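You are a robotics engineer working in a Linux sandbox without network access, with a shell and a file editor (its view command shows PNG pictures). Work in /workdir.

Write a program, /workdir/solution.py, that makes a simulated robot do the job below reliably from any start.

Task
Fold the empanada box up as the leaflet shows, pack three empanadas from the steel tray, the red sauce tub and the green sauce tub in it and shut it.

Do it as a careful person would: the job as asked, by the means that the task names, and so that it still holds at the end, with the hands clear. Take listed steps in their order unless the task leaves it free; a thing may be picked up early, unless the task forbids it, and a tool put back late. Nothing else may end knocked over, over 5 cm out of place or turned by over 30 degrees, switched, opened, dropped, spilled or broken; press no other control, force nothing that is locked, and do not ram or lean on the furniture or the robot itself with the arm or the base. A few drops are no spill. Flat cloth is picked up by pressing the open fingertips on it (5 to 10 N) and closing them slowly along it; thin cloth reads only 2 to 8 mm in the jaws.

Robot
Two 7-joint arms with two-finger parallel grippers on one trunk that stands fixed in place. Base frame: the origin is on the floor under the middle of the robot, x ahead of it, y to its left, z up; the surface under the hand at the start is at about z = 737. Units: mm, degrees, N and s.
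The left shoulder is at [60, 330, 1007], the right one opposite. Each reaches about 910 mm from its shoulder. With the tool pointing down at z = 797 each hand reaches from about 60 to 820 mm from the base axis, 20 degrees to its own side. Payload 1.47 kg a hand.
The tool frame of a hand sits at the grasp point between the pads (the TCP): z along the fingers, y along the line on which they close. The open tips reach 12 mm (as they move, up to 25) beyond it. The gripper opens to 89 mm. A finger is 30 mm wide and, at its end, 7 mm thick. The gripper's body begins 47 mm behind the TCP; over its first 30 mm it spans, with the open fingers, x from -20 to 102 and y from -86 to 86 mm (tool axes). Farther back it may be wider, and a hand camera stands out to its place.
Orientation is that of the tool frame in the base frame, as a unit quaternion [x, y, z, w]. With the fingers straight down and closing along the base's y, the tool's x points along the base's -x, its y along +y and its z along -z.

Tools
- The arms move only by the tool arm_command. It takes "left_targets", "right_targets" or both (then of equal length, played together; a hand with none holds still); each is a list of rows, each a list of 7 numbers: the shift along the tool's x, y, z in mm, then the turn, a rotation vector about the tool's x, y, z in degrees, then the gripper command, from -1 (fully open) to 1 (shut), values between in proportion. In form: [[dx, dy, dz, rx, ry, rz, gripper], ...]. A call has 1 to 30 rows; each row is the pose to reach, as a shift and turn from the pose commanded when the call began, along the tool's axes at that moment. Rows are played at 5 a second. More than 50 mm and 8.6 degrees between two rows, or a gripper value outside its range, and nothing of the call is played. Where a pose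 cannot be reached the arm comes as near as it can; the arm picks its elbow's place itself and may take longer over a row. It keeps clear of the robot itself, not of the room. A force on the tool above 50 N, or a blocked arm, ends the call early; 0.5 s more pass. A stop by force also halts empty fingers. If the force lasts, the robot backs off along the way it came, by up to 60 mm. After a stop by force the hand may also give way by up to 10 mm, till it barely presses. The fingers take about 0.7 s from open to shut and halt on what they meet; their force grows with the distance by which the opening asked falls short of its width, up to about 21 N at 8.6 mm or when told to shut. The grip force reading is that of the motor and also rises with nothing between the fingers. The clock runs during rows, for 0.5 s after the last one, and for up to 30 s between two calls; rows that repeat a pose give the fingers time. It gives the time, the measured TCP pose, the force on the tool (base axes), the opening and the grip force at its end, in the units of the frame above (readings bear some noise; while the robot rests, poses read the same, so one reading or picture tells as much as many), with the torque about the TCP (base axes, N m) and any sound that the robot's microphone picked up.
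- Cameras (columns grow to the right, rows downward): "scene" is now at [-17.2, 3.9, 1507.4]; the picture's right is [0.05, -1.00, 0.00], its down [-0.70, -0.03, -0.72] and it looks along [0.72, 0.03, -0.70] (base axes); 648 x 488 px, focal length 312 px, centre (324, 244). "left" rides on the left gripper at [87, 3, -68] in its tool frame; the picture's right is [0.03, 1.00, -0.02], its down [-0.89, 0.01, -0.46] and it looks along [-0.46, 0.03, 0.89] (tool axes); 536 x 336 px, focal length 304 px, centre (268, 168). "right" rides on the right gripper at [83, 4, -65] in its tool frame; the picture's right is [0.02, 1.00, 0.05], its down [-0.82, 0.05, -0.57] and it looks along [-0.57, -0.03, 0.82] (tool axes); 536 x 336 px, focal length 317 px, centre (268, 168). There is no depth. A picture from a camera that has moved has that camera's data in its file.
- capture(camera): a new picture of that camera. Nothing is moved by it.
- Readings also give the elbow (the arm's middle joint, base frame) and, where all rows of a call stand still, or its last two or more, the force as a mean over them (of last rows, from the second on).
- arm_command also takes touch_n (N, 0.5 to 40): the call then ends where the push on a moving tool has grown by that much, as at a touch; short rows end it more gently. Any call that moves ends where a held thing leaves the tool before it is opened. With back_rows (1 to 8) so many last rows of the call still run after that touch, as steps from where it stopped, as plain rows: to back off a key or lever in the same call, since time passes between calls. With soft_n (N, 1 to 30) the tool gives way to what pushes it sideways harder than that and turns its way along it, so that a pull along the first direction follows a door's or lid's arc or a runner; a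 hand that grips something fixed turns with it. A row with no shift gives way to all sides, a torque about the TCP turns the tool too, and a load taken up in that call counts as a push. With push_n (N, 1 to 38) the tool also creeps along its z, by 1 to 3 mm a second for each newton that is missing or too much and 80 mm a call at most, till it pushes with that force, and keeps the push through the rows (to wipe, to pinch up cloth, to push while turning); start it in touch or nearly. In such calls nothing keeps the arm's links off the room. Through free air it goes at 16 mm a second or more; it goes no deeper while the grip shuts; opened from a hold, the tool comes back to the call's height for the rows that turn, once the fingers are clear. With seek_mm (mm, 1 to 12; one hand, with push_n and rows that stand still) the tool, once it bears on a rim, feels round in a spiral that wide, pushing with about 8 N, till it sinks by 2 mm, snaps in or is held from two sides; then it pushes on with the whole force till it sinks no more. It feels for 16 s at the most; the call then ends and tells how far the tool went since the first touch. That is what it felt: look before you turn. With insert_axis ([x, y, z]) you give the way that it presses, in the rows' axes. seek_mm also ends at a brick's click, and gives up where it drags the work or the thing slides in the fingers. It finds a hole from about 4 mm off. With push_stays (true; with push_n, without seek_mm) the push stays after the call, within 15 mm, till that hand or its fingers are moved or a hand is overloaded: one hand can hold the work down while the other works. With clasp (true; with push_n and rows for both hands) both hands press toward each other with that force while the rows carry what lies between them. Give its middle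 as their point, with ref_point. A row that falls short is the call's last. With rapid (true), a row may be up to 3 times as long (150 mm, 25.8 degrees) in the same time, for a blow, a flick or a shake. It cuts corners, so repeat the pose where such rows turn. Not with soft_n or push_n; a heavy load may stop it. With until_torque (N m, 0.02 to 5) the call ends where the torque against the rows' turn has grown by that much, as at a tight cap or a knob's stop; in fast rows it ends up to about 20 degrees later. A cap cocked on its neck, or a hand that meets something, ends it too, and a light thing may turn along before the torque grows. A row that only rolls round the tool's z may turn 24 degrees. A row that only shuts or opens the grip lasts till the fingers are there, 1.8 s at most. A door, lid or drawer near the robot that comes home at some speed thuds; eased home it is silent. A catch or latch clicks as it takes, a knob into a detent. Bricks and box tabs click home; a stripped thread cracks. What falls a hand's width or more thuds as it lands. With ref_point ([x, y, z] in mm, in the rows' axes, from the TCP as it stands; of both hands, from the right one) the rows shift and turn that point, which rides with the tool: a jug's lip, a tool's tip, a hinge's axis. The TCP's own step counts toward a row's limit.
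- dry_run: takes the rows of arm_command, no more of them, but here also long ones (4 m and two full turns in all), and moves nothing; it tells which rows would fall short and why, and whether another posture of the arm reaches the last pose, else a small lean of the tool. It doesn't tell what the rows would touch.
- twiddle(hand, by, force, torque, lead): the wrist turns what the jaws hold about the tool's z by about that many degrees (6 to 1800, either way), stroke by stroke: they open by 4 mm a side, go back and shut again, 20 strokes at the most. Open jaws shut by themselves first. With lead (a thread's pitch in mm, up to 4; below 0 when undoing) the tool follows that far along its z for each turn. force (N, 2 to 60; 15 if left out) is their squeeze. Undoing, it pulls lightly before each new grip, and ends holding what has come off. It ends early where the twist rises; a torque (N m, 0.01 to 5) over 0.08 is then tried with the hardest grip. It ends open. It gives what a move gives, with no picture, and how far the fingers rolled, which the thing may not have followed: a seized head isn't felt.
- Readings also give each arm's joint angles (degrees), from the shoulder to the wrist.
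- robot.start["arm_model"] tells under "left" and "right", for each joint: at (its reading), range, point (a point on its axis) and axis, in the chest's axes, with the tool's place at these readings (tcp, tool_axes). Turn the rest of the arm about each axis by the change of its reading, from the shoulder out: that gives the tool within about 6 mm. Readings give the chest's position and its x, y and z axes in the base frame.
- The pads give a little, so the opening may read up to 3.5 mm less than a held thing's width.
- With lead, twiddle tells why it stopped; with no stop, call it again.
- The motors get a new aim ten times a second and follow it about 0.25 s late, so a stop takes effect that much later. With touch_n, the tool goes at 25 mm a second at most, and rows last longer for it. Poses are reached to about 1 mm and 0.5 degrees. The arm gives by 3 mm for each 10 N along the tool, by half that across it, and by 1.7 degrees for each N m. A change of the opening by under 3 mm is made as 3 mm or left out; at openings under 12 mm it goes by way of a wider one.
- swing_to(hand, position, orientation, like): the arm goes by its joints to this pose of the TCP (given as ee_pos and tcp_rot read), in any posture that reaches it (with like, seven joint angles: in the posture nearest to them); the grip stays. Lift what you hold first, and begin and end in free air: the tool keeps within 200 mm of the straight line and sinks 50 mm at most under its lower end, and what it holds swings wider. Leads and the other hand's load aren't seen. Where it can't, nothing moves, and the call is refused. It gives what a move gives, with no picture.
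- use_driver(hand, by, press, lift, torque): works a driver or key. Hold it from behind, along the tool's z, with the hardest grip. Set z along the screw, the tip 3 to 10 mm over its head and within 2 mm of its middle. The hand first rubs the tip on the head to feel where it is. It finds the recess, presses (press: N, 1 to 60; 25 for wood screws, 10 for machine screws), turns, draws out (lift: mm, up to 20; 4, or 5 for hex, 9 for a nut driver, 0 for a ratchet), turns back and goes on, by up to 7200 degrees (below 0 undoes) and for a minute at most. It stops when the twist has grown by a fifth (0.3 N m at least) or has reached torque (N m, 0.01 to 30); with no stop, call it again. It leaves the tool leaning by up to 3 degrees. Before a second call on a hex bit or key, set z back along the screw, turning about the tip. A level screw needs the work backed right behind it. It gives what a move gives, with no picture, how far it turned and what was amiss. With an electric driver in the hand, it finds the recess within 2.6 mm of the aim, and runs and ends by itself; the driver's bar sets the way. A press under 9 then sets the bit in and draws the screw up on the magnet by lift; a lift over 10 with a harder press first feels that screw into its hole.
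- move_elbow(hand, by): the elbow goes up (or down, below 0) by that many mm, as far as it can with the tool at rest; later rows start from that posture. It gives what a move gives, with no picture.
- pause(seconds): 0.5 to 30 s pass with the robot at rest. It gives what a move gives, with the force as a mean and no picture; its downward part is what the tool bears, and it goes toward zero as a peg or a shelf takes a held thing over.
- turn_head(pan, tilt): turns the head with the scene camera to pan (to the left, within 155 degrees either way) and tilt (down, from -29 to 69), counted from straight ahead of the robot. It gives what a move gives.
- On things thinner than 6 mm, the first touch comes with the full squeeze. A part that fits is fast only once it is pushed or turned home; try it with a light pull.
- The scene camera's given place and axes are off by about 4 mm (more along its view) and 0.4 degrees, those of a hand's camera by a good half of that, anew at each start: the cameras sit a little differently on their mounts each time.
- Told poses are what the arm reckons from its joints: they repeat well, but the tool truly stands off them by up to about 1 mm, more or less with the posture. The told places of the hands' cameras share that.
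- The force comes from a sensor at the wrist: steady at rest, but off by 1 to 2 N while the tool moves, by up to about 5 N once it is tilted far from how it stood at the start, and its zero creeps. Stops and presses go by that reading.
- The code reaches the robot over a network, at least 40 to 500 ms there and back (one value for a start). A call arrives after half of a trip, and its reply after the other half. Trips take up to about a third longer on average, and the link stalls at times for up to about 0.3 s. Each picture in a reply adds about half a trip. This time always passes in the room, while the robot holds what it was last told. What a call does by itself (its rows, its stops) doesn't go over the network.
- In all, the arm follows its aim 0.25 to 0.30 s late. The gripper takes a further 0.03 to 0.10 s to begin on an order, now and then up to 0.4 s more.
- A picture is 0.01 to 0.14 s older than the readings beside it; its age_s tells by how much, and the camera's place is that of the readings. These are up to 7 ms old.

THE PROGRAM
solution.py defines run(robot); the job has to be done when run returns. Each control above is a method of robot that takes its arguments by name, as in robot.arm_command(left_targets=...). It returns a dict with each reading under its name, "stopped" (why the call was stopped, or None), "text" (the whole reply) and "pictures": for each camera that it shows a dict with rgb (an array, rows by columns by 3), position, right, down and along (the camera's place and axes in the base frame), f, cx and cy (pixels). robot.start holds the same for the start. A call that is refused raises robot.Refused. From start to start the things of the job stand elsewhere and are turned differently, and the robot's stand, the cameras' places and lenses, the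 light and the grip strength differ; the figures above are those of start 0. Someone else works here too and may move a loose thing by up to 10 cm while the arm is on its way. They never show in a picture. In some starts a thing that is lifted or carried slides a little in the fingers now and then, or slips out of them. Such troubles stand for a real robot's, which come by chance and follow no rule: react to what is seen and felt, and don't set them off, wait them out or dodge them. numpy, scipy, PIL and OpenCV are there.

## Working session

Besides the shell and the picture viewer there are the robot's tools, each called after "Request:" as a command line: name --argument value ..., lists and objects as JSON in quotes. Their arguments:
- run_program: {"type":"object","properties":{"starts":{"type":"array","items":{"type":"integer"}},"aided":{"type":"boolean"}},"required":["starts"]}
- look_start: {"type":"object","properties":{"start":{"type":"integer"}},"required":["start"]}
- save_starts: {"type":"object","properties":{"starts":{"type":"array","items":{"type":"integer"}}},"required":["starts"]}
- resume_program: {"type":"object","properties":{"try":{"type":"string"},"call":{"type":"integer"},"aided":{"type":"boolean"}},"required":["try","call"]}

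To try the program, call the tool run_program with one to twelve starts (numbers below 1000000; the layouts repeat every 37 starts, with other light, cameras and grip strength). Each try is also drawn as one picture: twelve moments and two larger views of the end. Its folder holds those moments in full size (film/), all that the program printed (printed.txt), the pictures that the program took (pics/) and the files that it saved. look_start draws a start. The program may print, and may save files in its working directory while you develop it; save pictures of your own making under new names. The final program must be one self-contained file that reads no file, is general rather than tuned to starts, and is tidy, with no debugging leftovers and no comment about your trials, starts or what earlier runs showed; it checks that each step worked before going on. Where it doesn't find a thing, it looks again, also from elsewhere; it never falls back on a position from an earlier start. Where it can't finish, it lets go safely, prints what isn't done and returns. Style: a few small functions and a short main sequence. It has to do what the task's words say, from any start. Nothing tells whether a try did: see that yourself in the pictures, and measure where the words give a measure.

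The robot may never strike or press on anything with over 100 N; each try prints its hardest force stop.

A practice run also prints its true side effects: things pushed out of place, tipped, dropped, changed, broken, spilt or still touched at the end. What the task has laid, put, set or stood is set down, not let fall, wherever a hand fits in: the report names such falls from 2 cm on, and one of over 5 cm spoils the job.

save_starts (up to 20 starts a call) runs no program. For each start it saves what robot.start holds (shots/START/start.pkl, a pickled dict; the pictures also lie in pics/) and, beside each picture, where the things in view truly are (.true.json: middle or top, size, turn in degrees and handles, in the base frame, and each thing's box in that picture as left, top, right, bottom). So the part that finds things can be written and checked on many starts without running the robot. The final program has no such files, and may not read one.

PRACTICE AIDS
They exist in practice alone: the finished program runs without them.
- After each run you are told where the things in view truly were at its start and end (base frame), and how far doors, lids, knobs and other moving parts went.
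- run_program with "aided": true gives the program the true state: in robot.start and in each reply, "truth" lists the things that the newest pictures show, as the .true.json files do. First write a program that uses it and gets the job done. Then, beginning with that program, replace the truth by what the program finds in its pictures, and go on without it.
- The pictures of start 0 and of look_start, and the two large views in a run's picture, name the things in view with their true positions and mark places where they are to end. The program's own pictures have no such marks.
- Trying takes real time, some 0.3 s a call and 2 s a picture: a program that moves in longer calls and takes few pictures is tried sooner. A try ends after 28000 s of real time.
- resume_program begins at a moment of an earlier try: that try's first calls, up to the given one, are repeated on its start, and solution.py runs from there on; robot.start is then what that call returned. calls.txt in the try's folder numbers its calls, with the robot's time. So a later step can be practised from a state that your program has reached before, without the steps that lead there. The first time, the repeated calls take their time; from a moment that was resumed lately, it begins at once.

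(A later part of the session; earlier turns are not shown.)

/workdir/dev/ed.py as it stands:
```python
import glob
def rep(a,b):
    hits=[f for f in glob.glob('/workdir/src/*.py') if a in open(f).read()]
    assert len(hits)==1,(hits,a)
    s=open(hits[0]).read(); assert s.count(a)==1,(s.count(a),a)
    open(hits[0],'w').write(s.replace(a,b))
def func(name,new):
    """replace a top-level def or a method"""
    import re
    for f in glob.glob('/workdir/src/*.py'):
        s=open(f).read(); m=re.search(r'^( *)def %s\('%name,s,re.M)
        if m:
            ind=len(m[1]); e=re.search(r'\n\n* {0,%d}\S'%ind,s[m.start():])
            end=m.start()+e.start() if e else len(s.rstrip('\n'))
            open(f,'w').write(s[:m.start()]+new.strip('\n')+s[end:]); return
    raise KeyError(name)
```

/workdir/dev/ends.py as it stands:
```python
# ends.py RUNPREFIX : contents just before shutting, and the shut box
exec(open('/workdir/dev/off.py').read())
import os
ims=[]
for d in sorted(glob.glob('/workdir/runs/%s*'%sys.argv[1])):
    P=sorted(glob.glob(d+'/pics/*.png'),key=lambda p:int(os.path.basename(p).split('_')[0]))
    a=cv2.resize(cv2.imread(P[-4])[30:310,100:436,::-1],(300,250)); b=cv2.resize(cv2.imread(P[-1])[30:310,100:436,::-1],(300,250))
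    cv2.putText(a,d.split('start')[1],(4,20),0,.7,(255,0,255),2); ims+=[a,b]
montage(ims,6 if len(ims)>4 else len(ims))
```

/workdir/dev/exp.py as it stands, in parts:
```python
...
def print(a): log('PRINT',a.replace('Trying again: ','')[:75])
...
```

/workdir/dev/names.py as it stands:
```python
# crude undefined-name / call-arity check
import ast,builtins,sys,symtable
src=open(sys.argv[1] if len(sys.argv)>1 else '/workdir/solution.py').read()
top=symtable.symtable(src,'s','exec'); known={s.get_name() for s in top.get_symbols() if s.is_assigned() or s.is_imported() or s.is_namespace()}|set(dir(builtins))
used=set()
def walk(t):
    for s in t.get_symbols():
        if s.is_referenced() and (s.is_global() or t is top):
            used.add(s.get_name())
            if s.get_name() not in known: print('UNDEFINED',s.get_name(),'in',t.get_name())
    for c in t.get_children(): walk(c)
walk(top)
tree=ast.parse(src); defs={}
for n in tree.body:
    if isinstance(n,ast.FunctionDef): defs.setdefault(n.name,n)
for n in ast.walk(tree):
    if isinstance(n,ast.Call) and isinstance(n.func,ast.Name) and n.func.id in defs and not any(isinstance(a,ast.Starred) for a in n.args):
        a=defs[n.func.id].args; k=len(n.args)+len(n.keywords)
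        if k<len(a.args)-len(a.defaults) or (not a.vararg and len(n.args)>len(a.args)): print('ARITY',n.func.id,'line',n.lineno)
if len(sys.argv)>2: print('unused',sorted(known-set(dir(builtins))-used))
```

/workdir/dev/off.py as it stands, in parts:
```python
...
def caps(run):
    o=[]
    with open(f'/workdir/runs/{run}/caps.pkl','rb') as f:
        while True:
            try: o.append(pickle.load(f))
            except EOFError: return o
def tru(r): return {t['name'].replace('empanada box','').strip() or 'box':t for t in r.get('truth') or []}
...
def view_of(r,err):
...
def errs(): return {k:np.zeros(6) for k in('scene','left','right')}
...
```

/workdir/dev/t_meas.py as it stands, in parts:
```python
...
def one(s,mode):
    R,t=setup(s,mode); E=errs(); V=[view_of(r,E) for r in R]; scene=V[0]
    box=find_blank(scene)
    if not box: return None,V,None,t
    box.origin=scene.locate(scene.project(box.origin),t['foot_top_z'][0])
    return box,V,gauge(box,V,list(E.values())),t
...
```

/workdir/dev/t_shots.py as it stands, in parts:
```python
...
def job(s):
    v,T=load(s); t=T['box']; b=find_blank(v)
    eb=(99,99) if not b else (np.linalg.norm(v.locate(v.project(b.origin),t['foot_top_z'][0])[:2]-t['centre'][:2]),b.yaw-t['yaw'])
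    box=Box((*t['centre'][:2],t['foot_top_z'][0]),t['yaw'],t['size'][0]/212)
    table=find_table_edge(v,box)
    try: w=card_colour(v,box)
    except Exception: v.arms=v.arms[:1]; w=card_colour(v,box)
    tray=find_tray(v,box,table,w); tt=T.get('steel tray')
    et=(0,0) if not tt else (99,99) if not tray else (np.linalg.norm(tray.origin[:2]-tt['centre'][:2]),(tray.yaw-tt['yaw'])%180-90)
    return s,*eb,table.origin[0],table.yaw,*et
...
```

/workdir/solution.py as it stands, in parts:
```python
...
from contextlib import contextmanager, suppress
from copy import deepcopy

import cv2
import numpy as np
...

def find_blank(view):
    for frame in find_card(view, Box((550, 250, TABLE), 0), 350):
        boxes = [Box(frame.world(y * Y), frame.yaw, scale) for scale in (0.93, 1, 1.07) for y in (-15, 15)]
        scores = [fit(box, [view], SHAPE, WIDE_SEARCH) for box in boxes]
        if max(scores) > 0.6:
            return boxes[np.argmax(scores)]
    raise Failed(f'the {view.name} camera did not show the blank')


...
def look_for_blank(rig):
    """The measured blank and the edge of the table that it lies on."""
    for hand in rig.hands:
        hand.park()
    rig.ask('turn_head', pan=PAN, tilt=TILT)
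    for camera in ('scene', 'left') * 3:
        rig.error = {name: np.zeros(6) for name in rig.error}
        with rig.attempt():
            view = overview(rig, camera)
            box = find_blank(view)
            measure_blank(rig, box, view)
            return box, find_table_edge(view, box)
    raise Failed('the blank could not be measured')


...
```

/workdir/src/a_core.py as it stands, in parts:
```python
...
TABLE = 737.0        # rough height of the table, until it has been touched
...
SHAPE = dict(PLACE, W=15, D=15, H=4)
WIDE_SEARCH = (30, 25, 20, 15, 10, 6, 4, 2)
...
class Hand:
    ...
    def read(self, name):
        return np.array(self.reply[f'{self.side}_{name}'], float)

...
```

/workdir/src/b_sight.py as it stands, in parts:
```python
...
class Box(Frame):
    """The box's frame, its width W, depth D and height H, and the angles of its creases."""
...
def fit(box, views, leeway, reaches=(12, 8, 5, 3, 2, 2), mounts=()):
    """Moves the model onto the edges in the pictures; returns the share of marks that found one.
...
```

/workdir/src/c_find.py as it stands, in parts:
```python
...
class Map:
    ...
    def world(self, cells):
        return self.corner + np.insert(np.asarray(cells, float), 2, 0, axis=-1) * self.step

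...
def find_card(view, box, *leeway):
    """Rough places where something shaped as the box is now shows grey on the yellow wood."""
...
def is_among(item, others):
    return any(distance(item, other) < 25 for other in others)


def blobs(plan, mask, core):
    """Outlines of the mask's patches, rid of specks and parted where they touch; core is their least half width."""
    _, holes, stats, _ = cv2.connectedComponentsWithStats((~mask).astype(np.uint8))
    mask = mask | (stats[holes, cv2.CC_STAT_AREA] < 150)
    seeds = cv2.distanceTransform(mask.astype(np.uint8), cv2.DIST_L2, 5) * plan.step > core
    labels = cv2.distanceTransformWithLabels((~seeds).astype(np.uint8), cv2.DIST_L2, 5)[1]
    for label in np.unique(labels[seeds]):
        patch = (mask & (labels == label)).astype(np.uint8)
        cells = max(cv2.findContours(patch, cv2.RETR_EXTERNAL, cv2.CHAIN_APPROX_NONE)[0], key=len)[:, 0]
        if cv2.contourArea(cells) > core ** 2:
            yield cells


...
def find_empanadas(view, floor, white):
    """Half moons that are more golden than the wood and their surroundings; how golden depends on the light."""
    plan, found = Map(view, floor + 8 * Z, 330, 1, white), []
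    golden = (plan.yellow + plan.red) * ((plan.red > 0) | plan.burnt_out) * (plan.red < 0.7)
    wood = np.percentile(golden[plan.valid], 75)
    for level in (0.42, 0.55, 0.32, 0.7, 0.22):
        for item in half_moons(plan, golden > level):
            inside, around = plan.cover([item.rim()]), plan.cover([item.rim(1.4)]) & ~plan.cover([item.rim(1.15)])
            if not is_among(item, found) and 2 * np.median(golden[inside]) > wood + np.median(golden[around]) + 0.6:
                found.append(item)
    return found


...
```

View /workdir/pics/a.png

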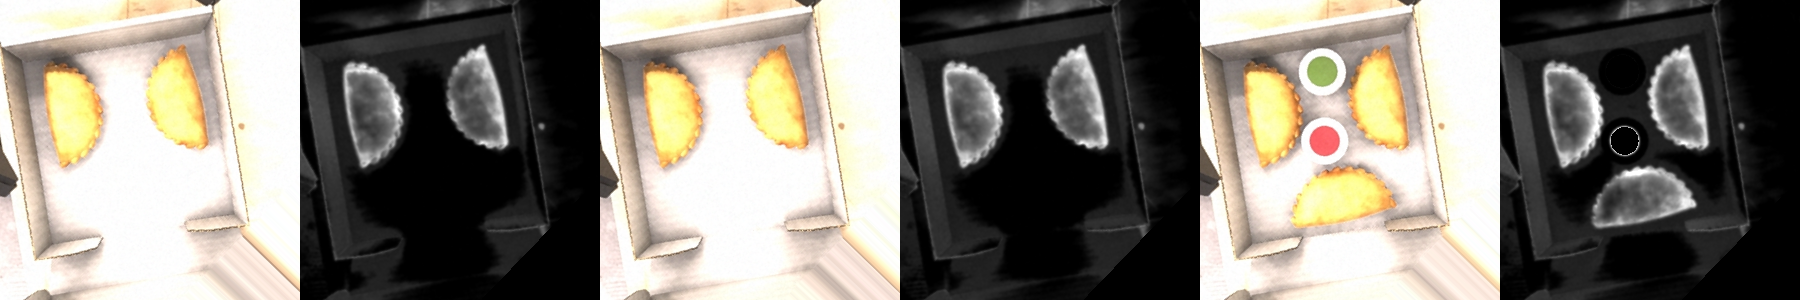

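```bash
cd /workdir && export OMP_NUM_THREADS=1; python3 dev/t_food2.py '115*' '121*' > /tmp/before.txt; python3 - <<'E'
exec(open('dev/ed.py').read())
rep('''    _, holes, stats, _ = cv2.connectedComponentsWithStats((~mask).astype(np.uint8))
    mask = mask | (stats[holes, cv2.CC_STAT_AREA] < 150)
''','''    holes = cv2.connectedComponents((~mask).astype(np.uint8))[1]
    glare = plan.burnt_out & (plan.yellow > 0.12)
    mask = mask | (np.bincount(holes.ravel(), ~glare.ravel())[holes] < 150)
''')
rep("rid of specks and parted where they touch; core is their least half width","rid of glare and parted where they touch; core is their least half width")
rep('''            if not is_among(item, found) and 2 * np.median(golden[inside]) > wood + np.median(golden[around]) + 0.6:
''','''            contrast = np.percentile(golden[inside], 70) - (wood + np.median(golden[around])) / 2
            if contrast > 0.34 and not is_among(item, found):
''')
E
python3 dev/t_food2.py '115*' '121*' > /tmp/after.txt; diff /tmp/before.txt /tmp/after.txt; echo; grep -E "FALSE|miss\[[0-9]" /tmp/after.txt
cat > /tmp/b.py <<'E'
exec(open('/workdir/dev/off.py').read())
def job(run):
    C=caps(run); o=[]
    for r in (C[0][2],[r for n,_,r in C if 'left' in r['pictures']][0]):
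        v=view_of(r,errs()); t=tru(C[0][2])['box']; good=bad=0
        for frame in find_card(v, Box((550, 250, TABLE), 0), 350):
            for box in [Box(frame.world(y * Y), frame.yaw, scale) for scale in (0.93, 1, 1.07) for y in (-15, 15)]:
                q=fit(box,[v],SHAPE,WIDE_SEARCH)
                if np.linalg.norm(box.origin[:2]-t['centre'][:2])<45: good=max(good,q)
                else: bad=max(bad,q)
        o+=[good,bad]
    return o
from multiprocessing import Pool
cv2.setNumThreads(0)
with Pool(2) as P: a=np.array(P.map(job,[d.split('/')[-2] for g in ('103*','115*','121_start100[12678]') for d in glob.glob('/workdir/runs/%s/caps.pkl'%g)]))
a=(np.sort(a,0)*100).astype(int); print(a[:8,0],a[-5:,1],a[:8,2],a[-5:,3])
E
python3 /tmp/b.py
```

```text
7c7
< 226 | e 53 miss[] w-1.1 max[3 4 6 6] | t 28 miss[] w-1.1 max[3 1 2]
---
> 226 | e 53 miss[] w-1.3 max[3 4 6 5] | t 28 miss[] w-1.1 max[3 1 2]
20c20
< 163 | e 51 miss[341, 368, 372, 415, 419, 422]+5 w0.9 max[3 2 3 1] | t 22 miss[] w-2.6 max[3 3 4]
---
> 163 | e 51 miss[341, 422] w0.7 max[3 3 3 1] | t 22 miss[] w-2.6 max[3 3 4]

163 | e 58 miss[317, 447] w0.9 max[12  3  6  5] | t 35 miss[] w-2.8 max[3 3 5]
163 | e 51 miss[341, 422] w0.7 max[3 3 3 1] | t 22 miss[] w-2.6 max[3 3 4]
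[64 95 96 96 97 97 98 98] [59 60 61 61 74] [ 0  0 80 95 95 95 95 96] [57 58 59 63 68]
```

```bash
cd /workdir && python3 - <<'E'
exec(open('dev/ed.py').read())
rep("def find_blank(view):\n",'def find_blank(view, least):\n    """The flat blank, of whose edges the picture must show at least this share."""\n')
rep("if max(scores) > 0.6:","if max(scores) > least:")
rep("    for camera in ('scene', 'left') * 3:\n","    for least, camera in product((0.8, 0.7, 0.6), ('scene', 'left')):\n")
rep("box = find_blank(view)","box = find_blank(view, least)")
rep("from copy import deepcopy\n","from copy import deepcopy\nfrom itertools import product\n")
E
sed -i 's/find_blank(scene)/find_blank(scene,.6)/; s/find_blank(v)/find_blank(v,.6)/' dev/t_meas.py dev/t_shots.py
cat src/[a-y]_*.py > solution.py; python3 dev/names.py solution.py u; awk 'length>120' solution.py; python3 solution.py; wc -l solution.py; diff -r src_bak12 src | grep '^>' | cut -c1-130
```

```text
unused ['run']
1488 solution.py
> from itertools import product
> PAN, TILT = 14, 52   # the head's turn toward the work
>     def includes(self, pixels, margin=1):
>         return (abs(pixels - self.centre) < self.centre - margin).all(-1)
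> 
>         return clear.all(1) & self.includes(self.project(points), 4)
>         self.valid = view.includes(pixels)
> def find_blank(view, least):
>     """The flat blank, of whose edges the picture must show at least this share."""
>         if max(scores) > least:
>     raise Failed(f'the {view.name} camera did not show the blank')
>         pixels = view.project(points)
>         light = pick(view.lab[..., 0], pixels)
>         rise = np.sqrt(np.maximum(light[:, 6:] - light[:, :-6] - 2, 0)) * view.includes(pixels[:, :-6])
>     """Outlines of the mask's patches, rid of glare and parted where they touch; core is their least half width."""
>     holes = cv2.connectedComponents((~mask).astype(np.uint8))[1]
>     glare = plan.burnt_out & (plan.yellow > 0.12)
>     mask = mask | (np.bincount(holes.ravel(), ~glare.ravel())[holes] < 150)
>             contrast = np.percentile(golden[inside], 70) - (wood + np.median(golden[around])) / 2
>             if contrast > 0.34 and not is_among(item, found):
> def overview(rig, camera):
>     """A picture of the whole work place, by the head or by the left hand from high above it."""
>     if camera == 'scene':
>         return rig.view(camera)
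>     with suppress(Failed):
>         rig.left.hover(vec(500, 270, TABLE), 500)
>     view = rig.view(camera)
>     rig.left.park()
>     return view
> 
> 
> def measure_blank(rig, box, found_in):
>     """Measures the blank from several sides, which also shows how the cameras sit on their mounts."""
>     views = [rig.view('scene')]
>     for hand, spots in ((rig.right, ((-60, 340, 0), (-100, 230, -50), (-100, 230, 50))),
>                         (rig.left, ((130, 360, 0), (60, 300, -70), (0, 260, 70)))):
>         for y, distance, turn in spots:
>             with suppress(Failed):
>                 hand.hover(box.world(y * Y), distance, turn)
>             views.append(rig.view(hand.side))
>         rig.right.park()
>     corner = tip(0, -HALF_FINGER)
>     rig.left.travel(box.pose(vec(0, box.D, 30), upright(-Y, 20, Y), 0, corner), TABLE + 120)
>     rig.left.touch_down(55)
>     box.origin = found_in.locate(found_in.project(box.origin), (rig.left.p + rig.left.R @ corner)[2] - CARD)
>     fit(box, [found_in], SHAPE)
>     fit(box, views[1:], PLACE, WIDE_SEARCH)
>     if fit(box, views, SHAPE, WIDE_SEARCH, list(rig.error.values())) < 0.8:
>         raise Failed('the pictures of the blank did not agree')
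>     rig.white = {view.name: card_colour(view, box) for view in (views[0], views[1], views[4])}
> 
> 
>     """The measured blank and the edge of the table that it lies on."""
>     rig.ask('turn_head', pan=PAN, tilt=TILT)
>     for least, camera in product((0.8, 0.7, 0.6), ('scene', 'left')):
>         rig.error = {name: np.zeros(6) for name in rig.error}
>         with rig.attempt():
>             view = overview(rig, camera)
>             box = find_blank(view, least)
>             measure_blank(rig, box, view)
>             return box, find_table_edge(view, box)
>     raise Failed('the blank could not be measured')
> def look_for_tray(rig, box, table):
>     for pan in (PAN, -15, -30, 0):
>         rig.ask('turn_head', pan=pan, tilt=TILT)
>         tray = find_tray(rig.view('scene'), box, table, rig.white['scene'])
>             rig.ask('turn_head', pan=PAN, tilt=TILT)
> def relocate(box, view):
>     """Moves the model roughly to where the box has gone; its outline changes with the place, so this takes rounds."""
>     for shift in (150, 80, 80):
>         frame = next(find_card(view, box, shift, 45), box)
>         box.origin, box.yaw = frame.origin, frame.yaw
> 
> 
>     expected = deepcopy(vars(box))
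>     for searcher, turn in ((None, 0), ('scene', 0), ('left', 0), ('scene', 40)):
>         if searcher:
>             rig.let_go()
>             vars(box).update(deepcopy(expected))
>             relocate(box, overview(rig, searcher))
>         box, table = look_for_blank(rig)
>         tray = look_for_tray(rig, box, table)
```

Request:
run_program --starts '[24,25,26,27,28,29,30,31,32,33]'

```text
start 24: the program ran to its end; ended at 998 s after 481 calls; force stops 0; side effects: none; picture: runs/122_start24/film.png
truly, at the start (base frame, mm): empanada box middle [471.0, 175.0, 745.0], turned -17.0 degrees; empanada middle [521.0, -120.0, 764.0], turned 98.0 degrees; empanada box inside top [472.0, 176.0, 746.0], turned -17.0 degrees; empanada middle [389.0, -151.0, 764.0], turned 103.0 degrees; empanada middle [459.0, -145.0, 764.0], turned 99.0 degrees; sauce tub middle [578.0, -72.0, 765.0], turned 121.0 degrees; sauce tub middle [602.0, -142.0, 764.0], turned 92.0 degrees; steel tray middle [488.0, -139.0, 751.0], turned 103.0 degrees; empanada box inner wall middle [415.0, -5.0, 745.0], turned to -0.0 degrees (shut 90.0, open 0.0); empanada box front wall middle [433.0, 53.0, 745.0], turned to 0.0 degrees (shut 90.0, open 0.0); empanada box wall top middle [424.0, 24.0, 745.0], turned to -0.1 degrees (shut 90.0, open 0.0); empanada box left side middle [341.0, 216.0, 745.0], turned to -0.0 degrees (shut 90.0, open 0.0); empanada box left front ear middle [304.0, 95.0, 745.0], turned to -0.0 degrees (shut 90.0, open 0.0); empanada box right side middle [601.0, 134.0, 745.0], turned to 0.0 degrees (shut 90.0, open 0.0); empanada box back wall middle [510.0, 296.0, 745.0], turned to 0.0 degrees (shut 90.0, open 0.0); empanada box right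 front ear middle [563.0, 14.0, 745.0], turned to -0.0 degrees (shut 90.0, open 0.0)
truly, at the end (base frame, mm): empanada box middle [362.0, 113.0, 745.0], turned -4.0 degrees; empanada box inside top [362.0, 114.0, 746.0], turned -4.0 degrees
truly, parts that move: empanada box inner wall turns from 90 (shut) to 0 (open) degrees: -0 at the start, -2.2 to 103.9 on the way, 92.4 at the end; empanada box front wall turns from 90 (shut) to 0 (open) degrees: 0 at the start, -10.1 to 90.4 on the way, 89.5 at the end; empanada box wall top turns from 90 (shut) to 0 (open) degrees: -0.1 at the start, -2.9 to 101.9 on the way, 86.9 at the end; empanada box left side turns from 90 (shut) to 0 (open) degrees: -0 at the start, -0 to 152.2 on the way, 90.4 at the end; empanada box left front ear turns from 90 (shut) to 0 (open) degrees: -0 at the start, -36.4 to 148.9 on the way, 89.6 at the end; empanada box right side turns from 90 (shut) to 0 (open) degrees: 0 at the start, 0 to 144 on the way, 90.1 at the end; empanada box back wall turns from 90 (shut) to 0 (open) degrees: 0 at the start, -4.5 to 90.4 on the way, 87.9 at the end; empanada box right front ear turns from 90 (shut) to 0 (open) degrees: -0 at the start, -4.1 to 148.2 on the way, 89.6 at the end

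start 25: the program ran to its end; ended at 1026 s after 483 calls; force stops 0; side effects: none; picture: runs/122_start25/film.png
truly, at the start (base frame, mm): empanada box middle [506.0, 243.0, 751.0], turned 25.0 degrees; empanada middle [558.0, -151.0, 768.0], turned -136.0 degrees; empanada box inside top [505.0, 244.0, 752.0], turned 25.0 degrees; empanada middle [501.0, -113.0, 768.0], turned -136.0 degrees; empanada middle [585.0, -215.0, 768.0], turned -135.0 degrees; sauce tub middle [469.0, -49.0, 768.0], turned -14.0 degrees; sauce tub middle [408.0, -106.0, 768.0], turned 131.0 degrees; steel tray middle [523.0, -143.0, 755.0], turned -138.0 degrees; empanada box left side middle [390.0, 188.0, 751.0], turned to 0.0 degrees (shut 90.0, open 0.0); empanada box left front ear middle [441.0, 81.0, 751.0], turned to -0.0 degrees (shut 90.0, open 0.0); empanada box left back ear middle [339.0, 296.0, 751.0], turned to 0.0 degrees (shut 90.0, open 0.0); empanada box front wall middle [558.0, 133.0, 751.0], turned to -0.0 degrees (shut 90.0, open 0.0); empanada box back wall middle [453.0, 353.0, 751.0], turned to -0.0 degrees (shut 90.0, open 0.0); empanada box wall top middle [572.0, 104.0, 751.0], turned to -0.0 degrees (shut 90.0, open 0.0); empanada box inner wall middle [585.0, 76.0, 751.0], turned to -0.0 degrees (shut 90.0, open 0.0); empanada box left lid wing middle [293.0, 413.0, 751.0], turned to 0.0 degrees (shut 90.0, open 0.0)
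truly, at the end (base frame, mm): empanada box middle [410.0, 162.0, 751.0], turned 5.0 degrees; empanada box inside top [410.0, 163.0, 752.0], turned 5.0 degrees; sauce tub middle [411.0, 110.0, 766.0], turned 82.0 degrees
truly, parts that move: empanada box left side turns from 90 (shut) to 0 (open) degrees: 0 at the start, 0 to 150.3 on the way, 90 at the end; empanada box left front ear turns from 90 (shut) to 0 (open) degrees: -0 at the start, -27.7 to 146.5 on the way, 89.6 at the end; empanada box left back ear turns from 90 (shut) to 0 (open) degrees: 0 at the start, -27.7 to 151.5 on the way, 89.5 at the end; empanada box front wall turns from 90 (shut) to 0 (open) degrees: -0 at the start, -8.8 to 90.4 on the way, 89.5 at the end; empanada box back wall turns from 90 (shut) to 0 (open) degrees: -0 at the start, -4.1 to 90.4 on the way, 88 at the end; empanada box wall top turns from 90 (shut) to 0 (open) degrees: -0 at the start, -3.1 to 96.2 on the way, 86.5 at the end; empanada box inner wall turns from 90 (shut) to 0 (open) degrees: -0 at the start, -2.5 to 103.9 on the way, 92.8 at the end; empanada box left lid wing turns from 90 (shut) to 0 (open) degrees: 0 at the start, 0 to 151.3 on the way, 89.3 at the end

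start 26: the program ran to its end; ended at 1173 s after 509 calls; force stops 0; side effects: none; picture: runs/122_start26/film.png
truly, at the start (base frame, mm): empanada box middle [546.0, 226.0, 747.0], turned 21.0 degrees; empanada middle [431.0, -148.0, 764.0], turned 89.0 degrees; empanada box inside top [546.0, 227.0, 748.0], turned 21.0 degrees; empanada middle [565.0, -156.0, 764.0], turned -125.0 degrees; empanada middle [501.0, -131.0, 764.0], turned -103.0 degrees; sauce tub middle [640.0, -217.0, 765.0], turned 81.0 degrees; sauce tub middle [652.0, -102.0, 765.0], turned 54.0 degrees; steel tray middle [536.0, -154.0, 752.0], turned 88.0 degrees; empanada box left side middle [426.0, 180.0, 747.0], turned to 0.0 degrees (shut 90.0, open 0.0); empanada box left front ear middle [468.0, 69.0, 747.0], turned to -0.0 degrees (shut 90.0, open 0.0); empanada box left back ear middle [384.0, 294.0, 747.0], turned to 0.0 degrees (shut 90.0, open 0.0); empanada box front wall middle [589.0, 110.0, 747.0], turned to -0.0 degrees (shut 90.0, open 0.0); empanada box wall top middle [600.0, 81.0, 747.0], turned to -0.0 degrees (shut 90.0, open 0.0); empanada box inner wall middle [611.0, 52.0, 747.0], turned to -0.0 degrees (shut 90.0, open 0.0); empanada box back wall middle [503.0, 341.0, 747.0], turned to -0.0 degrees (shut 90.0, open 0.0); empanada box left lid wing middle [348.0, 414.0, 747.0], turned to 0.0 degrees (shut 90.0, open 0.0)
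truly, at the end (base frame, mm): empanada box middle [466.0, 122.0, 747.0], turned -13.0 degrees; empanada box inside top [466.0, 123.0, 748.0], turned -13.0 degrees
truly, parts that move: empanada box left side turns from 90 (shut) to 0 (open) degrees: 0 at the start, 0 to 150.3 on the way, 90.2 at the end; empanada box left front ear turns from 90 (shut) to 0 (open) degrees: -0 at the start, -27.7 to 148.2 on the way, 89.6 at the end; empanada box left back ear turns from 90 (shut) to 0 (open) degrees: 0 at the start, -27.7 to 150.2 on the way, 89.5 at the end; empanada box front wall turns from 90 (shut) to 0 (open) degrees: -0 at the start, -9.7 to 90.4 on the way, 89.5 at the end; empanada box wall top turns from 90 (shut) to 0 (open) degrees: -0 at the start, -3.2 to 93.5 on the way, 87.3 at the end; empanada box inner wall turns from 90 (shut) to 0 (open) degrees: -0 at the start, -2.6 to 99.2 on the way, 92 at the end; empanada box back wall turns from 90 (shut) to 0 (open) degrees: -0 at the start, -1.2 to 90.4 on the way, 88 at the end; empanada box left lid wing turns from 90 (shut) to 0 (open) degrees: 0 at the start, 0 to 150.7 on the way, 89.2 at the end

start 27: the program ran to its end; ended at 1008 s after 506 calls; force stops 0; side effects: none; picture: runs/122_start27/film.png
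truly, at the start (base frame, mm): empanada box middle [575.0, 177.0, 733.0], turned 15.0 degrees; empanada middle [501.0, -128.0, 750.0], turned 27.0 degrees; empanada box inside top [574.0, 179.0, 734.0], turned 15.0 degrees; empanada middle [527.0, -194.0, 750.0], turned 10.0 degrees; empanada middle [523.0, -261.0, 750.0], turned 17.0 degrees; sauce tub middle [498.0, -340.0, 751.0], turned 2.0 degrees; sauce tub middle [590.0, -311.0, 751.0], turned 179.0 degrees; empanada box left front ear middle [477.0, 28.0, 733.0], turned to -0.0 degrees (shut 90.0, open 0.0); empanada box left side middle [446.0, 143.0, 733.0], turned to 0.0 degrees (shut 90.0, open 0.0); empanada box front wall middle [606.0, 61.0, 733.0], turned to -0.0 degrees (shut 90.0, open 0.0); empanada box wall top middle [613.0, 33.0, 733.0], turned to -0.0 degrees (shut 90.0, open 0.0); empanada box inner wall middle [621.0, 4.0, 733.0], turned to -0.0 degrees (shut 90.0, open 0.0); empanada box left back ear middle [415.0, 259.0, 733.0], turned to 0.0 degrees (shut 90.0, open 0.0); steel tray middle [516.0, -225.0, 738.0], turned 15.0 degrees; empanada box back wall middle [544.0, 294.0, 733.0], turned to -0.0 degrees (shut 90.0, open 0.0); empanada box right front ear middle [734.0, 96.0, 733.0], turned to -0.0 degrees (shut 90.0, open 0.0)
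truly, at the end (base frame, mm): empanada box middle [473.0, 109.0, 733.0], turned -12.0 degrees; empanada box inside top [473.0, 110.0, 734.0], turned -12.0 degrees
truly, parts that move: empanada box left front ear turns from 90 (shut) to 0 (open) degrees: -0 at the start, -28.6 to 149.6 on the way, 89.6 at the end; empanada box left side turns from 90 (shut) to 0 (open) degrees: 0 at the start, 0 to 150.3 on the way, 89.8 at the end; empanada box front wall turns from 90 (shut) to 0 (open) degrees: -0 at the start, -10 to 90.5 on the way, 89.5 at the end; empanada box wall top turns from 90 (shut) to 0 (open) degrees: -0 at the start, -3.5 to 98 on the way, 86.3 at the end; empanada box inner wall turns from 90 (shut) to 0 (open) degrees: -0 at the start, -2.9 to 105.3 on the way, 92.9 at the end; empanada box left back ear turns from 90 (shut) to 0 (open) degrees: 0 at the start, -28.2 to 150.6 on the way, 89.5 at the end; empanada box back wall turns from 90 (shut) to 0 (open) degrees: -0 at the start, -1.3 to 90.5 on the way, 87.8 at the end; empanada box right front ear turns from 90 (shut) to 0 (open) degrees: -0 at the start, -4.6 to 147.3 on the way, 89.6 at the end
Trying again: the red tub was not between the fingers.

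start 28: the program ran to its end; ended at 1166 s after 486 calls; force stops 0; side effects: none; picture: runs/122_start28/film.png
truly, at the start (base frame, mm): empanada box middle [445.0, 422.0, 734.0], turned 5.0 degrees; empanada middle [554.0, 75.0, 752.0], turned -83.0 degrees; empanada box inside top [445.0, 423.0, 735.0], turned 5.0 degrees; empanada middle [486.0, 78.0, 752.0], turned 106.0 degrees; empanada middle [418.0, 94.0, 752.0], turned 90.0 degrees; sauce tub middle [629.0, 83.0, 753.0], turned 23.0 degrees; sauce tub middle [625.0, 2.0, 753.0], turned 78.0 degrees; empanada box front wall middle [456.0, 300.0, 734.0], turned to -0.0 degrees (shut 90.0, open 0.0); empanada box wall top middle [458.0, 270.0, 734.0], turned to -0.0 degrees (shut 90.0, open 0.0); empanada box left front ear middle [332.0, 292.0, 734.0], turned to -0.0 degrees (shut 90.0, open 0.0); empanada box inner wall middle [461.0, 240.0, 734.0], turned to -0.0 degrees (shut 90.0, open 0.0); empanada box left side middle [321.0, 411.0, 734.0], turned to 0.0 degrees (shut 90.0, open 0.0); empanada box right front ear middle [579.0, 314.0, 734.0], turned to -0.0 degrees (shut 90.0, open 0.0); empanada box right side middle [569.0, 433.0, 734.0], turned to 0.0 degrees (shut 90.0, open 0.0); empanada box back wall middle [434.0, 544.0, 734.0], turned to -0.0 degrees (shut 90.0, open 0.0); steel tray middle [518.0, 77.0, 739.0], turned 82.0 degrees
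truly, at the end (base frame, mm): empanada box middle [350.0, 325.0, 734.0], turned 14.0 degrees; empanada middle [409.0, 317.0, 751.0], turned 99.0 degrees; empanada box inside top [350.0, 326.0, 735.0], turned 14.0 degrees; empanada middle [305.0, 290.0, 751.0], turned -78.0 degrees; empanada middle [336.0, 380.0, 751.0], turned -170.0 degrees; sauce tub middle [363.0, 274.0, 751.0], turned 23.0 degrees; sauce tub middle [350.0, 326.0, 751.0], turned 107.0 degrees; empanada box right back ear middle [393.0, 431.0, 762.0], turned to 89.5 degrees (shut 90.0, open 0.0); empanada box back wall middle [327.0, 418.0, 762.0], turned to 87.9 degrees (shut 90.0, open 0.0); empanada box lid middle [349.0, 331.0, 789.0], turned to 92.6 degrees (shut 90.0, open 0.0); empanada box left back ear middle [263.0, 399.0, 762.0], turned to 89.5 degrees (shut 90.0, open 0.0); empanada box right side middle [444.0, 349.0, 762.0], turned to 90.1 degrees (shut 90.0, open 0.0)
truly, parts that move: empanada box front wall turns from 90 (shut) to 0 (open) degrees: -0 at the start, -10.4 to 90.5 on the way, 89.5 at the end; empanada box wall top turns from 90 (shut) to 0 (open) degrees: -0 at the start, -3.6 to 101.5 on the way, 87.3 at the end; empanada box left front ear turns from 90 (shut) to 0 (open) degrees: -0 at the start, -37.5 to 148.7 on the way, 89.6 at the end; empanada box inner wall turns from 90 (shut) to 0 (open) degrees: -0 at the start, -3 to 107.6 on the way, 91.9 at the end; empanada box left side turns from 90 (shut) to 0 (open) degrees: 0 at the start, 0 to 152.4 on the way, 90.1 at the end; empanada box right front ear turns from 90 (shut) to 0 (open) degrees: -0 at the start, -4 to 147 on the way, 89.6 at the end; empanada box right side turns from 90 (shut) to 0 (open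) degrees: 0 at the start, 0 to 144.1 on the way, 90.1 at the end; empanada box back wall turns from 90 (shut) to 0 (open) degrees: -0 at the start, -1.9 to 90.4 on the way, 87.9 at the end

start 29: the program ran to its end; ended at 928 s after 479 calls; force stops 0; side effects: none; picture: runs/122_start29/film.png
truly, at the start (base frame, mm): empanada box middle [454.0, 224.0, 748.0], turned 2.0 degrees; empanada middle [606.0, -232.0, 765.0], turned -111.0 degrees; empanada box inside top [454.0, 225.0, 749.0], turned 2.0 degrees; empanada middle [478.0, -180.0, 765.0], turned -99.0 degrees; empanada middle [545.0, -185.0, 765.0], turned 79.0 degrees; sauce tub middle [685.0, -212.0, 767.0], turned -61.0 degrees; sauce tub middle [658.0, -272.0, 767.0], turned -168.0 degrees; empanada box left front ear middle [314.0, 96.0, 748.0], turned to -0.0 degrees (shut 90.0, open 0.0); steel tray middle [568.0, -207.0, 753.0], turned 67.0 degrees; empanada box front wall middle [459.0, 103.0, 748.0], turned to -0.0 degrees (shut 90.0, open 0.0); empanada box wall top middle [460.0, 72.0, 748.0], turned to -0.0 degrees (shut 90.0, open 0.0); empanada box left side middle [309.0, 217.0, 748.0], turned to 0.0 degrees (shut 90.0, open 0.0); empanada box inner wall middle [462.0, 41.0, 748.0], turned to -0.0 degrees (shut 90.0, open 0.0); empanada box left back ear middle [304.0, 336.0, 748.0], turned to 0.0 degrees (shut 90.0, open 0.0); empanada box right front ear middle [604.0, 109.0, 748.0], turned to -0.0 degrees (shut 90.0, open 0.0); empanada box back wall middle [449.0, 344.0, 748.0], turned to -0.0 degrees (shut 90.0, open 0.0)
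truly, at the end (base frame, mm): empanada box middle [409.0, 79.0, 748.0], turned 5.0 degrees; empanada box inside top [409.0, 80.0, 749.0], turned 5.0 degrees; empanada middle [405.0, 130.0, 763.0], turned -177.0 degrees
truly, parts that move: empanada box left front ear turns from 90 (shut) to 0 (open) degrees: -0 at the start, -39 to 146.9 on the way, 89.6 at the end; empanada box front wall turns from 90 (shut) to 0 (open) degrees: -0 at the start, -11.1 to 90.5 on the way, 89.5 at the end; empanada box wall top turns from 90 (shut) to 0 (open) degrees: -0 at the start, -3.5 to 91.1 on the way, 87.2 at the end; empanada box left side turns from 90 (shut) to 0 (open) degrees: 0 at the start, 0 to 152.8 on the way, 89.6 at the end; empanada box inner wall turns from 90 (shut) to 0 (open) degrees: -0 at the start, -2.8 to 99.7 on the way, 92.1 at the end; empanada box left back ear turns from 90 (shut) to 0 (open) degrees: 0 at the start, -39.1 to 150.6 on the way, 89.5 at the end; empanada box right front ear turns from 90 (shut) to 0 (open) degrees: -0 at the start, -2.9 to 145.4 on the way, 89.6 at the end; empanada box back wall turns from 90 (shut) to 0 (open) degrees: -0 at the start, -3.9 to 90.4 on the way, 88 at the end

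start 30: the program ran to its end; ended at 1009 s after 520 calls; force stops 0; side effects: none; picture: runs/122_start30/film.png
truly, at the start (base frame, mm): empanada box middle [514.0, 219.0, 739.0], turned -11.0 degrees; empanada middle [431.0, -144.0, 756.0], turned -139.0 degrees; empanada box inside top [515.0, 220.0, 740.0], turned -11.0 degrees; empanada middle [534.0, -246.0, 756.0], turned -138.0 degrees; empanada middle [462.0, -206.0, 756.0], turned -156.0 degrees; sauce tub middle [358.0, -117.0, 757.0], turned 14.0 degrees; sauce tub middle [425.0, -61.0, 757.0], turned -167.0 degrees; steel tray middle [461.0, -172.0, 743.0], turned -145.0 degrees; empanada box front wall middle [490.0, 91.0, 739.0], turned to -0.0 degrees (shut 90.0, open 0.0); empanada box left front ear middle [366.0, 119.0, 739.0], turned to -0.0 degrees (shut 90.0, open 0.0); empanada box wall top middle [484.0, 61.0, 739.0], turned to -0.0 degrees (shut 90.0, open 0.0); empanada box left side middle [390.0, 243.0, 739.0], turned to 0.0 degrees (shut 90.0, open 0.0); empanada box inner wall middle [478.0, 31.0, 739.0], turned to -0.0 degrees (shut 90.0, open 0.0); empanada box right front ear middle [615.0, 71.0, 739.0], turned to -0.0 degrees (shut 90.0, open 0.0); empanada box right side middle [639.0, 195.0, 739.0], turned to 0.0 degrees (shut 90.0, open 0.0); empanada box left back ear middle [414.0, 369.0, 739.0], turned to 0.0 degrees (shut 90.0, open 0.0)
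truly, at the end (base frame, mm): empanada box middle [438.0, 153.0, 739.0], turned -5.0 degrees; empanada box inside top [438.0, 154.0, 740.0], turned -5.0 degrees; sauce tub middle [434.0, 97.0, 755.0], turned 99.0 degrees; sauce tub middle [438.0, 153.0, 755.0], turned -97.0 degrees
truly, parts that move: empanada box front wall turns from 90 (shut) to 0 (open) degrees: -0 at the start, -8.9 to 90.5 on the way, 89.5 at the end; empanada box left front ear turns from 90 (shut) to 0 (open) degrees: -0 at the start, -37.7 to 147.6 on the way, 89.6 at the end; empanada box wall top turns from 90 (shut) to 0 (open) degrees: -0 at the start, -3.3 to 98 on the way, 87.1 at the end; empanada box left side turns from 90 (shut) to 0 (open) degrees: 0 at the start, 0 to 152.5 on the way, 90.3 at the end; empanada box inner wall turns from 90 (shut) to 0 (open) degrees: -0 at the start, -2.6 to 104.2 on the way, 92.1 at the end; empanada box right front ear turns from 90 (shut) to 0 (open) degrees: -0 at the start, -5 to 147 on the way, 89.6 at the end; empanada box right side turns from 90 (shut) to 0 (open) degrees: 0 at the start, 0 to 143.7 on the way, 90.1 at the end; empanada box left back ear turns from 90 (shut) to 0 (open) degrees: 0 at the start, -37.8 to 149.1 on the way, 89.5 at the end
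Trying again: a finger did not get down beside the empanada.
Trying again: a finger did not get down beside the empanada.

start 31: the program ran to its end; ended at 1009 s after 475 calls; force stops 0; side effects: none; picture: runs/122_start31/film.png
truly, at the start (base frame, mm): empanada box middle [569.0, 145.0, 734.0], turned -26.0 degrees; empanada middle [558.0, -232.0, 751.0], turned 120.0 degrees; empanada box inside top [570.0, 146.0, 735.0], turned -26.0 degrees; empanada middle [494.0, -273.0, 751.0], turned 106.0 degrees; empanada middle [426.0, -259.0, 751.0], turned 106.0 degrees; sauce tub middle [631.0, -233.0, 751.0], turned -108.0 degrees; sauce tub middle [580.0, -152.0, 751.0], turned -100.0 degrees; steel tray middle [515.0, -245.0, 739.0], turned 119.0 degrees; empanada box left front ear middle [395.0, 92.0, 734.0], turned to -0.0 degrees (shut 90.0, open 0.0); empanada box front wall middle [514.0, 33.0, 734.0], turned to -0.0 degrees (shut 90.0, open 0.0); empanada box wall top middle [501.0, 6.0, 734.0], turned to -0.0 degrees (shut 90.0, open 0.0); empanada box inner wall middle [488.0, -20.0, 734.0], turned to -0.0 degrees (shut 90.0, open 0.0); empanada box left side middle [449.0, 204.0, 734.0], turned to 0.0 degrees (shut 90.0, open 0.0); empanada box right front ear middle [634.0, -25.0, 734.0], turned to -0.0 degrees (shut 90.0, open 0.0); empanada box right side middle [689.0, 87.0, 734.0], turned to 0.0 degrees (shut 90.0, open 0.0); empanada box left back ear middle [504.0, 315.0, 734.0], turned to 0.0 degrees (shut 90.0, open 0.0)
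truly, at the end (base frame, mm): empanada box middle [448.0, 82.0, 734.0], turned -7.0 degrees; empanada box inside top [448.0, 83.0, 735.0], turned -7.0 degrees; sauce tub middle [439.0, 87.0, 749.0], turned -16.0 degrees
truly, parts that move: empanada box left front ear turns from 90 (shut) to 0 (open) degrees: -0 at the start, -30.1 to 147.5 on the way, 89.6 at the end; empanada box front wall turns from 90 (shut) to 0 (open) degrees: -0 at the start, -11.1 to 90.5 on the way, 89.5 at the end; empanada box wall top turns from 90 (shut) to 0 (open) degrees: -0 at the start, -4 to 94.6 on the way, 86.7 at the end; empanada box inner wall turns from 90 (shut) to 0 (open) degrees: -0 at the start, -3.4 to 102.3 on the way, 92.6 at the end; empanada box left side turns from 90 (shut) to 0 (open) degrees: 0 at the start, 0 to 150.8 on the way, 90.5 at the end; empanada box right front ear turns from 90 (shut) to 0 (open) degrees: -0 at the start, -2.9 to 147.7 on the way, 89.6 at the end; empanada box right side turns from 90 (shut) to 0 (open) degrees: 0 at the start, 0 to 144 on the way, 90 at the end; empanada box left back ear turns from 90 (shut) to 0 (open) degrees: 0 at the start, -30 to 150.1 on the way, 89.5 at the end

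start 32: the program ran to its end; ended at 1573 s after 1065 calls; force stops 0; side effects: none; picture: runs/122_start32/film.png
truly, at the start (base frame, mm): empanada box middle [584.0, 298.0, 738.0], turned 0.0 degrees; empanada middle [632.0, -80.0, 756.0], turned 14.0 degrees; empanada box inside top [584.0, 300.0, 739.0], turned 0.0 degrees; empanada middle [646.0, -15.0, 756.0], turned 8.0 degrees; empanada middle [666.0, -141.0, 756.0], turned 24.0 degrees; sauce tub middle [638.0, -221.0, 756.0], turned 15.0 degrees; sauce tub middle [718.0, -186.0, 756.0], turned -82.0 degrees; empanada box left front ear middle [446.0, 170.0, 738.0], turned to -0.0 degrees (shut 90.0, open 0.0); empanada box wall top middle [584.0, 141.0, 738.0], turned to -0.0 degrees (shut 90.0, open 0.0); empanada box front wall middle [584.0, 170.0, 738.0], turned to -0.0 degrees (shut 90.0, open 0.0); empanada box left side middle [446.0, 298.0, 738.0], turned to 0.0 degrees (shut 90.0, open 0.0); empanada box inner wall middle [584.0, 112.0, 738.0], turned to 0.0 degrees (shut 90.0, open 0.0); steel tray middle [656.0, -107.0, 743.0], turned 22.0 degrees; empanada box left back ear middle [446.0, 425.0, 738.0], turned to 0.0 degrees (shut 90.0, open 0.0); empanada box right front ear middle [722.0, 170.0, 738.0], turned to -0.0 degrees (shut 90.0, open 0.0); empanada box back wall middle [584.0, 426.0, 738.0], turned to -0.0 degrees (shut 90.0, open 0.0)
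truly, at the end (base frame, mm): empanada box middle [475.0, 190.0, 738.0], turned 7.0 degrees; empanada middle [540.0, 174.0, 754.0], turned 96.0 degrees; empanada box inside top [474.0, 191.0, 739.0], turned 7.0 degrees; empanada middle [646.0, -14.0, 756.0], turned 8.0 degrees; sauce tub middle [638.0, -221.0, 756.0], turned 15.0 degrees; sauce tub middle [718.0, -186.0, 756.0], turned -82.0 degrees; empanada middle [629.0, -75.0, 756.0], turned 18.0 degrees; empanada box lid flap middle [450.0, 392.0, 970.0], turned to 56.4 degrees (shut 90.0, open 0.0); empanada box lid middle [453.0, 369.0, 861.0], turned to 29.9 degrees (shut 90.0, open 0.0); empanada box left lid wing middle [348.0, 337.0, 873.0], turned to 90.2 degrees (shut 90.0, open 0.0); empanada box right lid wing middle [561.0, 363.0, 873.0], turned to 91.4 degrees (shut 90.0, open 0.0); empanada box back wall middle [460.0, 311.0, 755.0], turned to 37.9 degrees (shut 90.0, open 0.0)
truly, parts that move: empanada box left front ear turns from 90 (shut) to 0 (open) degrees: -0 at the start, -27.7 to 148.2 on the way, 89.6 at the end; empanada box wall top turns from 90 (shut) to 0 (open) degrees: -0 at the start, -4 to 95.4 on the way, 86 at the end; empanada box front wall turns from 90 (shut) to 0 (open) degrees: -0 at the start, -10.4 to 90.5 on the way, 89.5 at the end; empanada box left side turns from 90 (shut) to 0 (open) degrees: 0 at the start, 0 to 150 on the way, 89.9 at the end; empanada box inner wall turns from 90 (shut) to 0 (open) degrees: 0 at the start, -3.3 to 104.8 on the way, 93.2 at the end; empanada box left back ear turns from 90 (shut) to 0 (open) degrees: 0 at the start, -27.7 to 152.2 on the way, 89.9 at the end; empanada box right front ear turns from 90 (shut) to 0 (open)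 degrees: -0 at the start, -3.4 to 149.2 on the way, 89.6 at the end; empanada box back wall turns from 90 (shut) to 0 (open) degrees: -0 at the start, -2.1 to 90.5 on the way, 37.9 at the end
Trying again: no empanada was found.
Trying again: no empanada was found.
Trying again: no empanada was found.
Trying again: no empanada was found.
Trying again: no empanada was found.
Trying again: no empanada was found.
Trying again: no empanada was found.
Trying again: no empanada was found.
Trying again: no empanada was found.
Trying again: no empanada was found.
Trying again: no empanada was found.
Trying again: no empanada was found.
Trying again: no empanada was found.
Trying again: no empanada was found.
Trying again: no empanada was found.
Trying again: no empanada was found.
Trying again: no empanada was found.
Trying again: no empanada was found.
Trying again: no empanada was found.
Trying again: no empanada was found.
Trying again: no empanada was found.
Trying again: no empanada was found.
Trying again: no empanada was found.
Trying again: no empanada was found.
The box is not packed or shut: the box still lacks: empanada, green tub, red tub.

start 33: the program ran to its end; ended at 1285 s after 541 calls; force stops 0; side effects: none; picture: runs/122_start33/film.png
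truly, at the start (base frame, mm): empanada box middle [487.0, 328.0, 744.0], turned -12.0 degrees; empanada middle [448.0, -110.0, 761.0], turned -169.0 degrees; empanada box inside top [487.0, 330.0, 745.0], turned -12.0 degrees; empanada middle [393.0, 30.0, 761.0], turned 28.0 degrees; empanada middle [427.0, -42.0, 761.0], turned 15.0 degrees; sauce tub middle [513.0, -161.0, 762.0], turned 131.0 degrees; sauce tub middle [436.0, -185.0, 762.0], turned 22.0 degrees; steel tray middle [443.0, -61.0, 749.0], turned 19.0 degrees; empanada box wall top middle [455.0, 180.0, 744.0], turned to -0.0 degrees (shut 90.0, open 0.0); empanada box inner wall middle [449.0, 153.0, 744.0], turned to -0.0 degrees (shut 90.0, open 0.0); empanada box front wall middle [461.0, 207.0, 744.0], turned to -0.0 degrees (shut 90.0, open 0.0); empanada box left front ear middle [333.0, 234.0, 744.0], turned to -0.0 degrees (shut 90.0, open 0.0); empanada box right front ear middle [588.0, 178.0, 744.0], turned to -0.0 degrees (shut 90.0, open 0.0); empanada box left side middle [359.0, 356.0, 744.0], turned to 0.0 degrees (shut 90.0, open 0.0); empanada box right side middle [615.0, 301.0, 744.0], turned to 0.0 degrees (shut 90.0, open 0.0); empanada box back wall middle [513.0, 450.0, 744.0], turned to -0.0 degrees (shut 90.0, open 0.0)
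truly, at the end (base frame, mm): empanada box middle [403.0, 269.0, 744.0], turned 3.0 degrees; empanada box inside top [402.0, 271.0, 745.0], turned 3.0 degrees; empanada middle [401.0, 328.0, 759.0], turned 178.0 degrees; empanada box back wall middle [398.0, 369.0, 769.0], turned to 87.7 degrees (shut 90.0, open 0.0); empanada box left back ear middle [320.0, 362.0, 769.0], turned to 89.5 degrees (shut 90.0, open 0.0); empanada box right back ear middle [476.0, 369.0, 769.0], turned to 89.5 degrees (shut 90.0, open 0.0); empanada box lid middle [402.0, 275.0, 793.0], turned to 93.2 degrees (shut 90.0, open 0.0)
truly, parts that move: empanada box wall top turns from 90 (shut) to 0 (open) degrees: -0 at the start, -4.6 to 95.2 on the way, 86.8 at the end; empanada box inner wall turns from 90 (shut) to 0 (open) degrees: -0 at the start, -3.9 to 103.4 on the way, 92.4 at the end; empanada box front wall turns from 90 (shut) to 0 (open) degrees: -0 at the start, -11.2 to 90.5 on the way, 89.5 at the end; empanada box left front ear turns from 90 (shut) to 0 (open) degrees: -0 at the start, -27.7 to 147.8 on the way, 89.6 at the end; empanada box right front ear turns from 90 (shut) to 0 (open) degrees: -0 at the start, -4 to 147.4 on the way, 89.6 at the end; empanada box left side turns from 90 (shut) to 0 (open) degrees: 0 at the start, 0 to 149.8 on the way, 90 at the end; empanada box right side turns from 90 (shut) to 0 (open) degrees: 0 at the start, 0 to 144.1 on the way, 90 at the end; empanada box back wall turns from 90 (shut) to 0 (open) degrees: -0 at the start, -2 to 90.5 on the way, 87.7 at the end
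The box is not shut: the lid did not stay down.
```

```bash
cd /workdir; cp solution.py solution_122.py; ls runs/122_start32/pics/*.png | xargs -n1 basename | sort -n | sed -n '38,75p' | tr '\n' ' '; echo; ls runs/122_start33/pics/*.png | xargs -n1 basename | sort -n | tail -16 | tr '\n' ' '; python3 dev/ends.py 122; cat dev/show.py; cat runs/122_start33/pics/000_right.json | head -40 | tr -d ' \n'
```

```text
252_scene.png 268_left.png 269_scene.png 285_left.png 286_scene.png 307_left.png 308_scene.png 321_right.png 322_scene.png 325_right.png 328_right.png 331_right.png 344_right.png 357_right.png 358_scene.png 361_right.png 364_right.png 367_right.png 370_right.png 373_right.png 376_right.png 389_right.png 390_scene.png 393_right.png 396_right.png 399_right.png 402_right.png 405_right.png 408_right.png 420_right.png 421_scene.png 424_right.png 427_right.png 430_right.png 433_right.png 436_right.png 439_right.png 451_right.png 
442_right.png 445_right.png 460_right.png 461_scene.png 464_right.png 467_right.png 470_right.png 485_right.png 486_scene.png 489_right.png 518_right.png 519_scene.png 548_right.png 549_scene.png 578_right.png 579_scene.png # show.py RUN n1 n2 ... : pictures of the captures at or before these calls
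exec(open('/workdir/dev/off.py').read())
C=caps(sys.argv[1]); ims=[]
for a in sys.argv[2:]:
    n,_,r=[c for c in C if c[0]<=int(a)][-1]; k,p=list(r['pictures'].items())[0]; im=p['rgb'].copy()
    if k=='scene': im=cv2.resize(im[90:350,130:545],(536,336))
    cv2.putText(im,'%d %s'%(n,k),(4,16),0,.55,(255,0,255),2); ims.append(im)
montage(ims,min(3,len(ims)) if len(ims)!=4 else 2)
{"position":[351.3,-139.3,1053.2],"right":[-0.0411,0.999,-0.017],"down":[0.8177,0.0434,0.5741],"along":[0.5742,0.0097,-0.8187],"f":268.9,"cx":268.0,"cy":168.0,"age_s":0.029}
```

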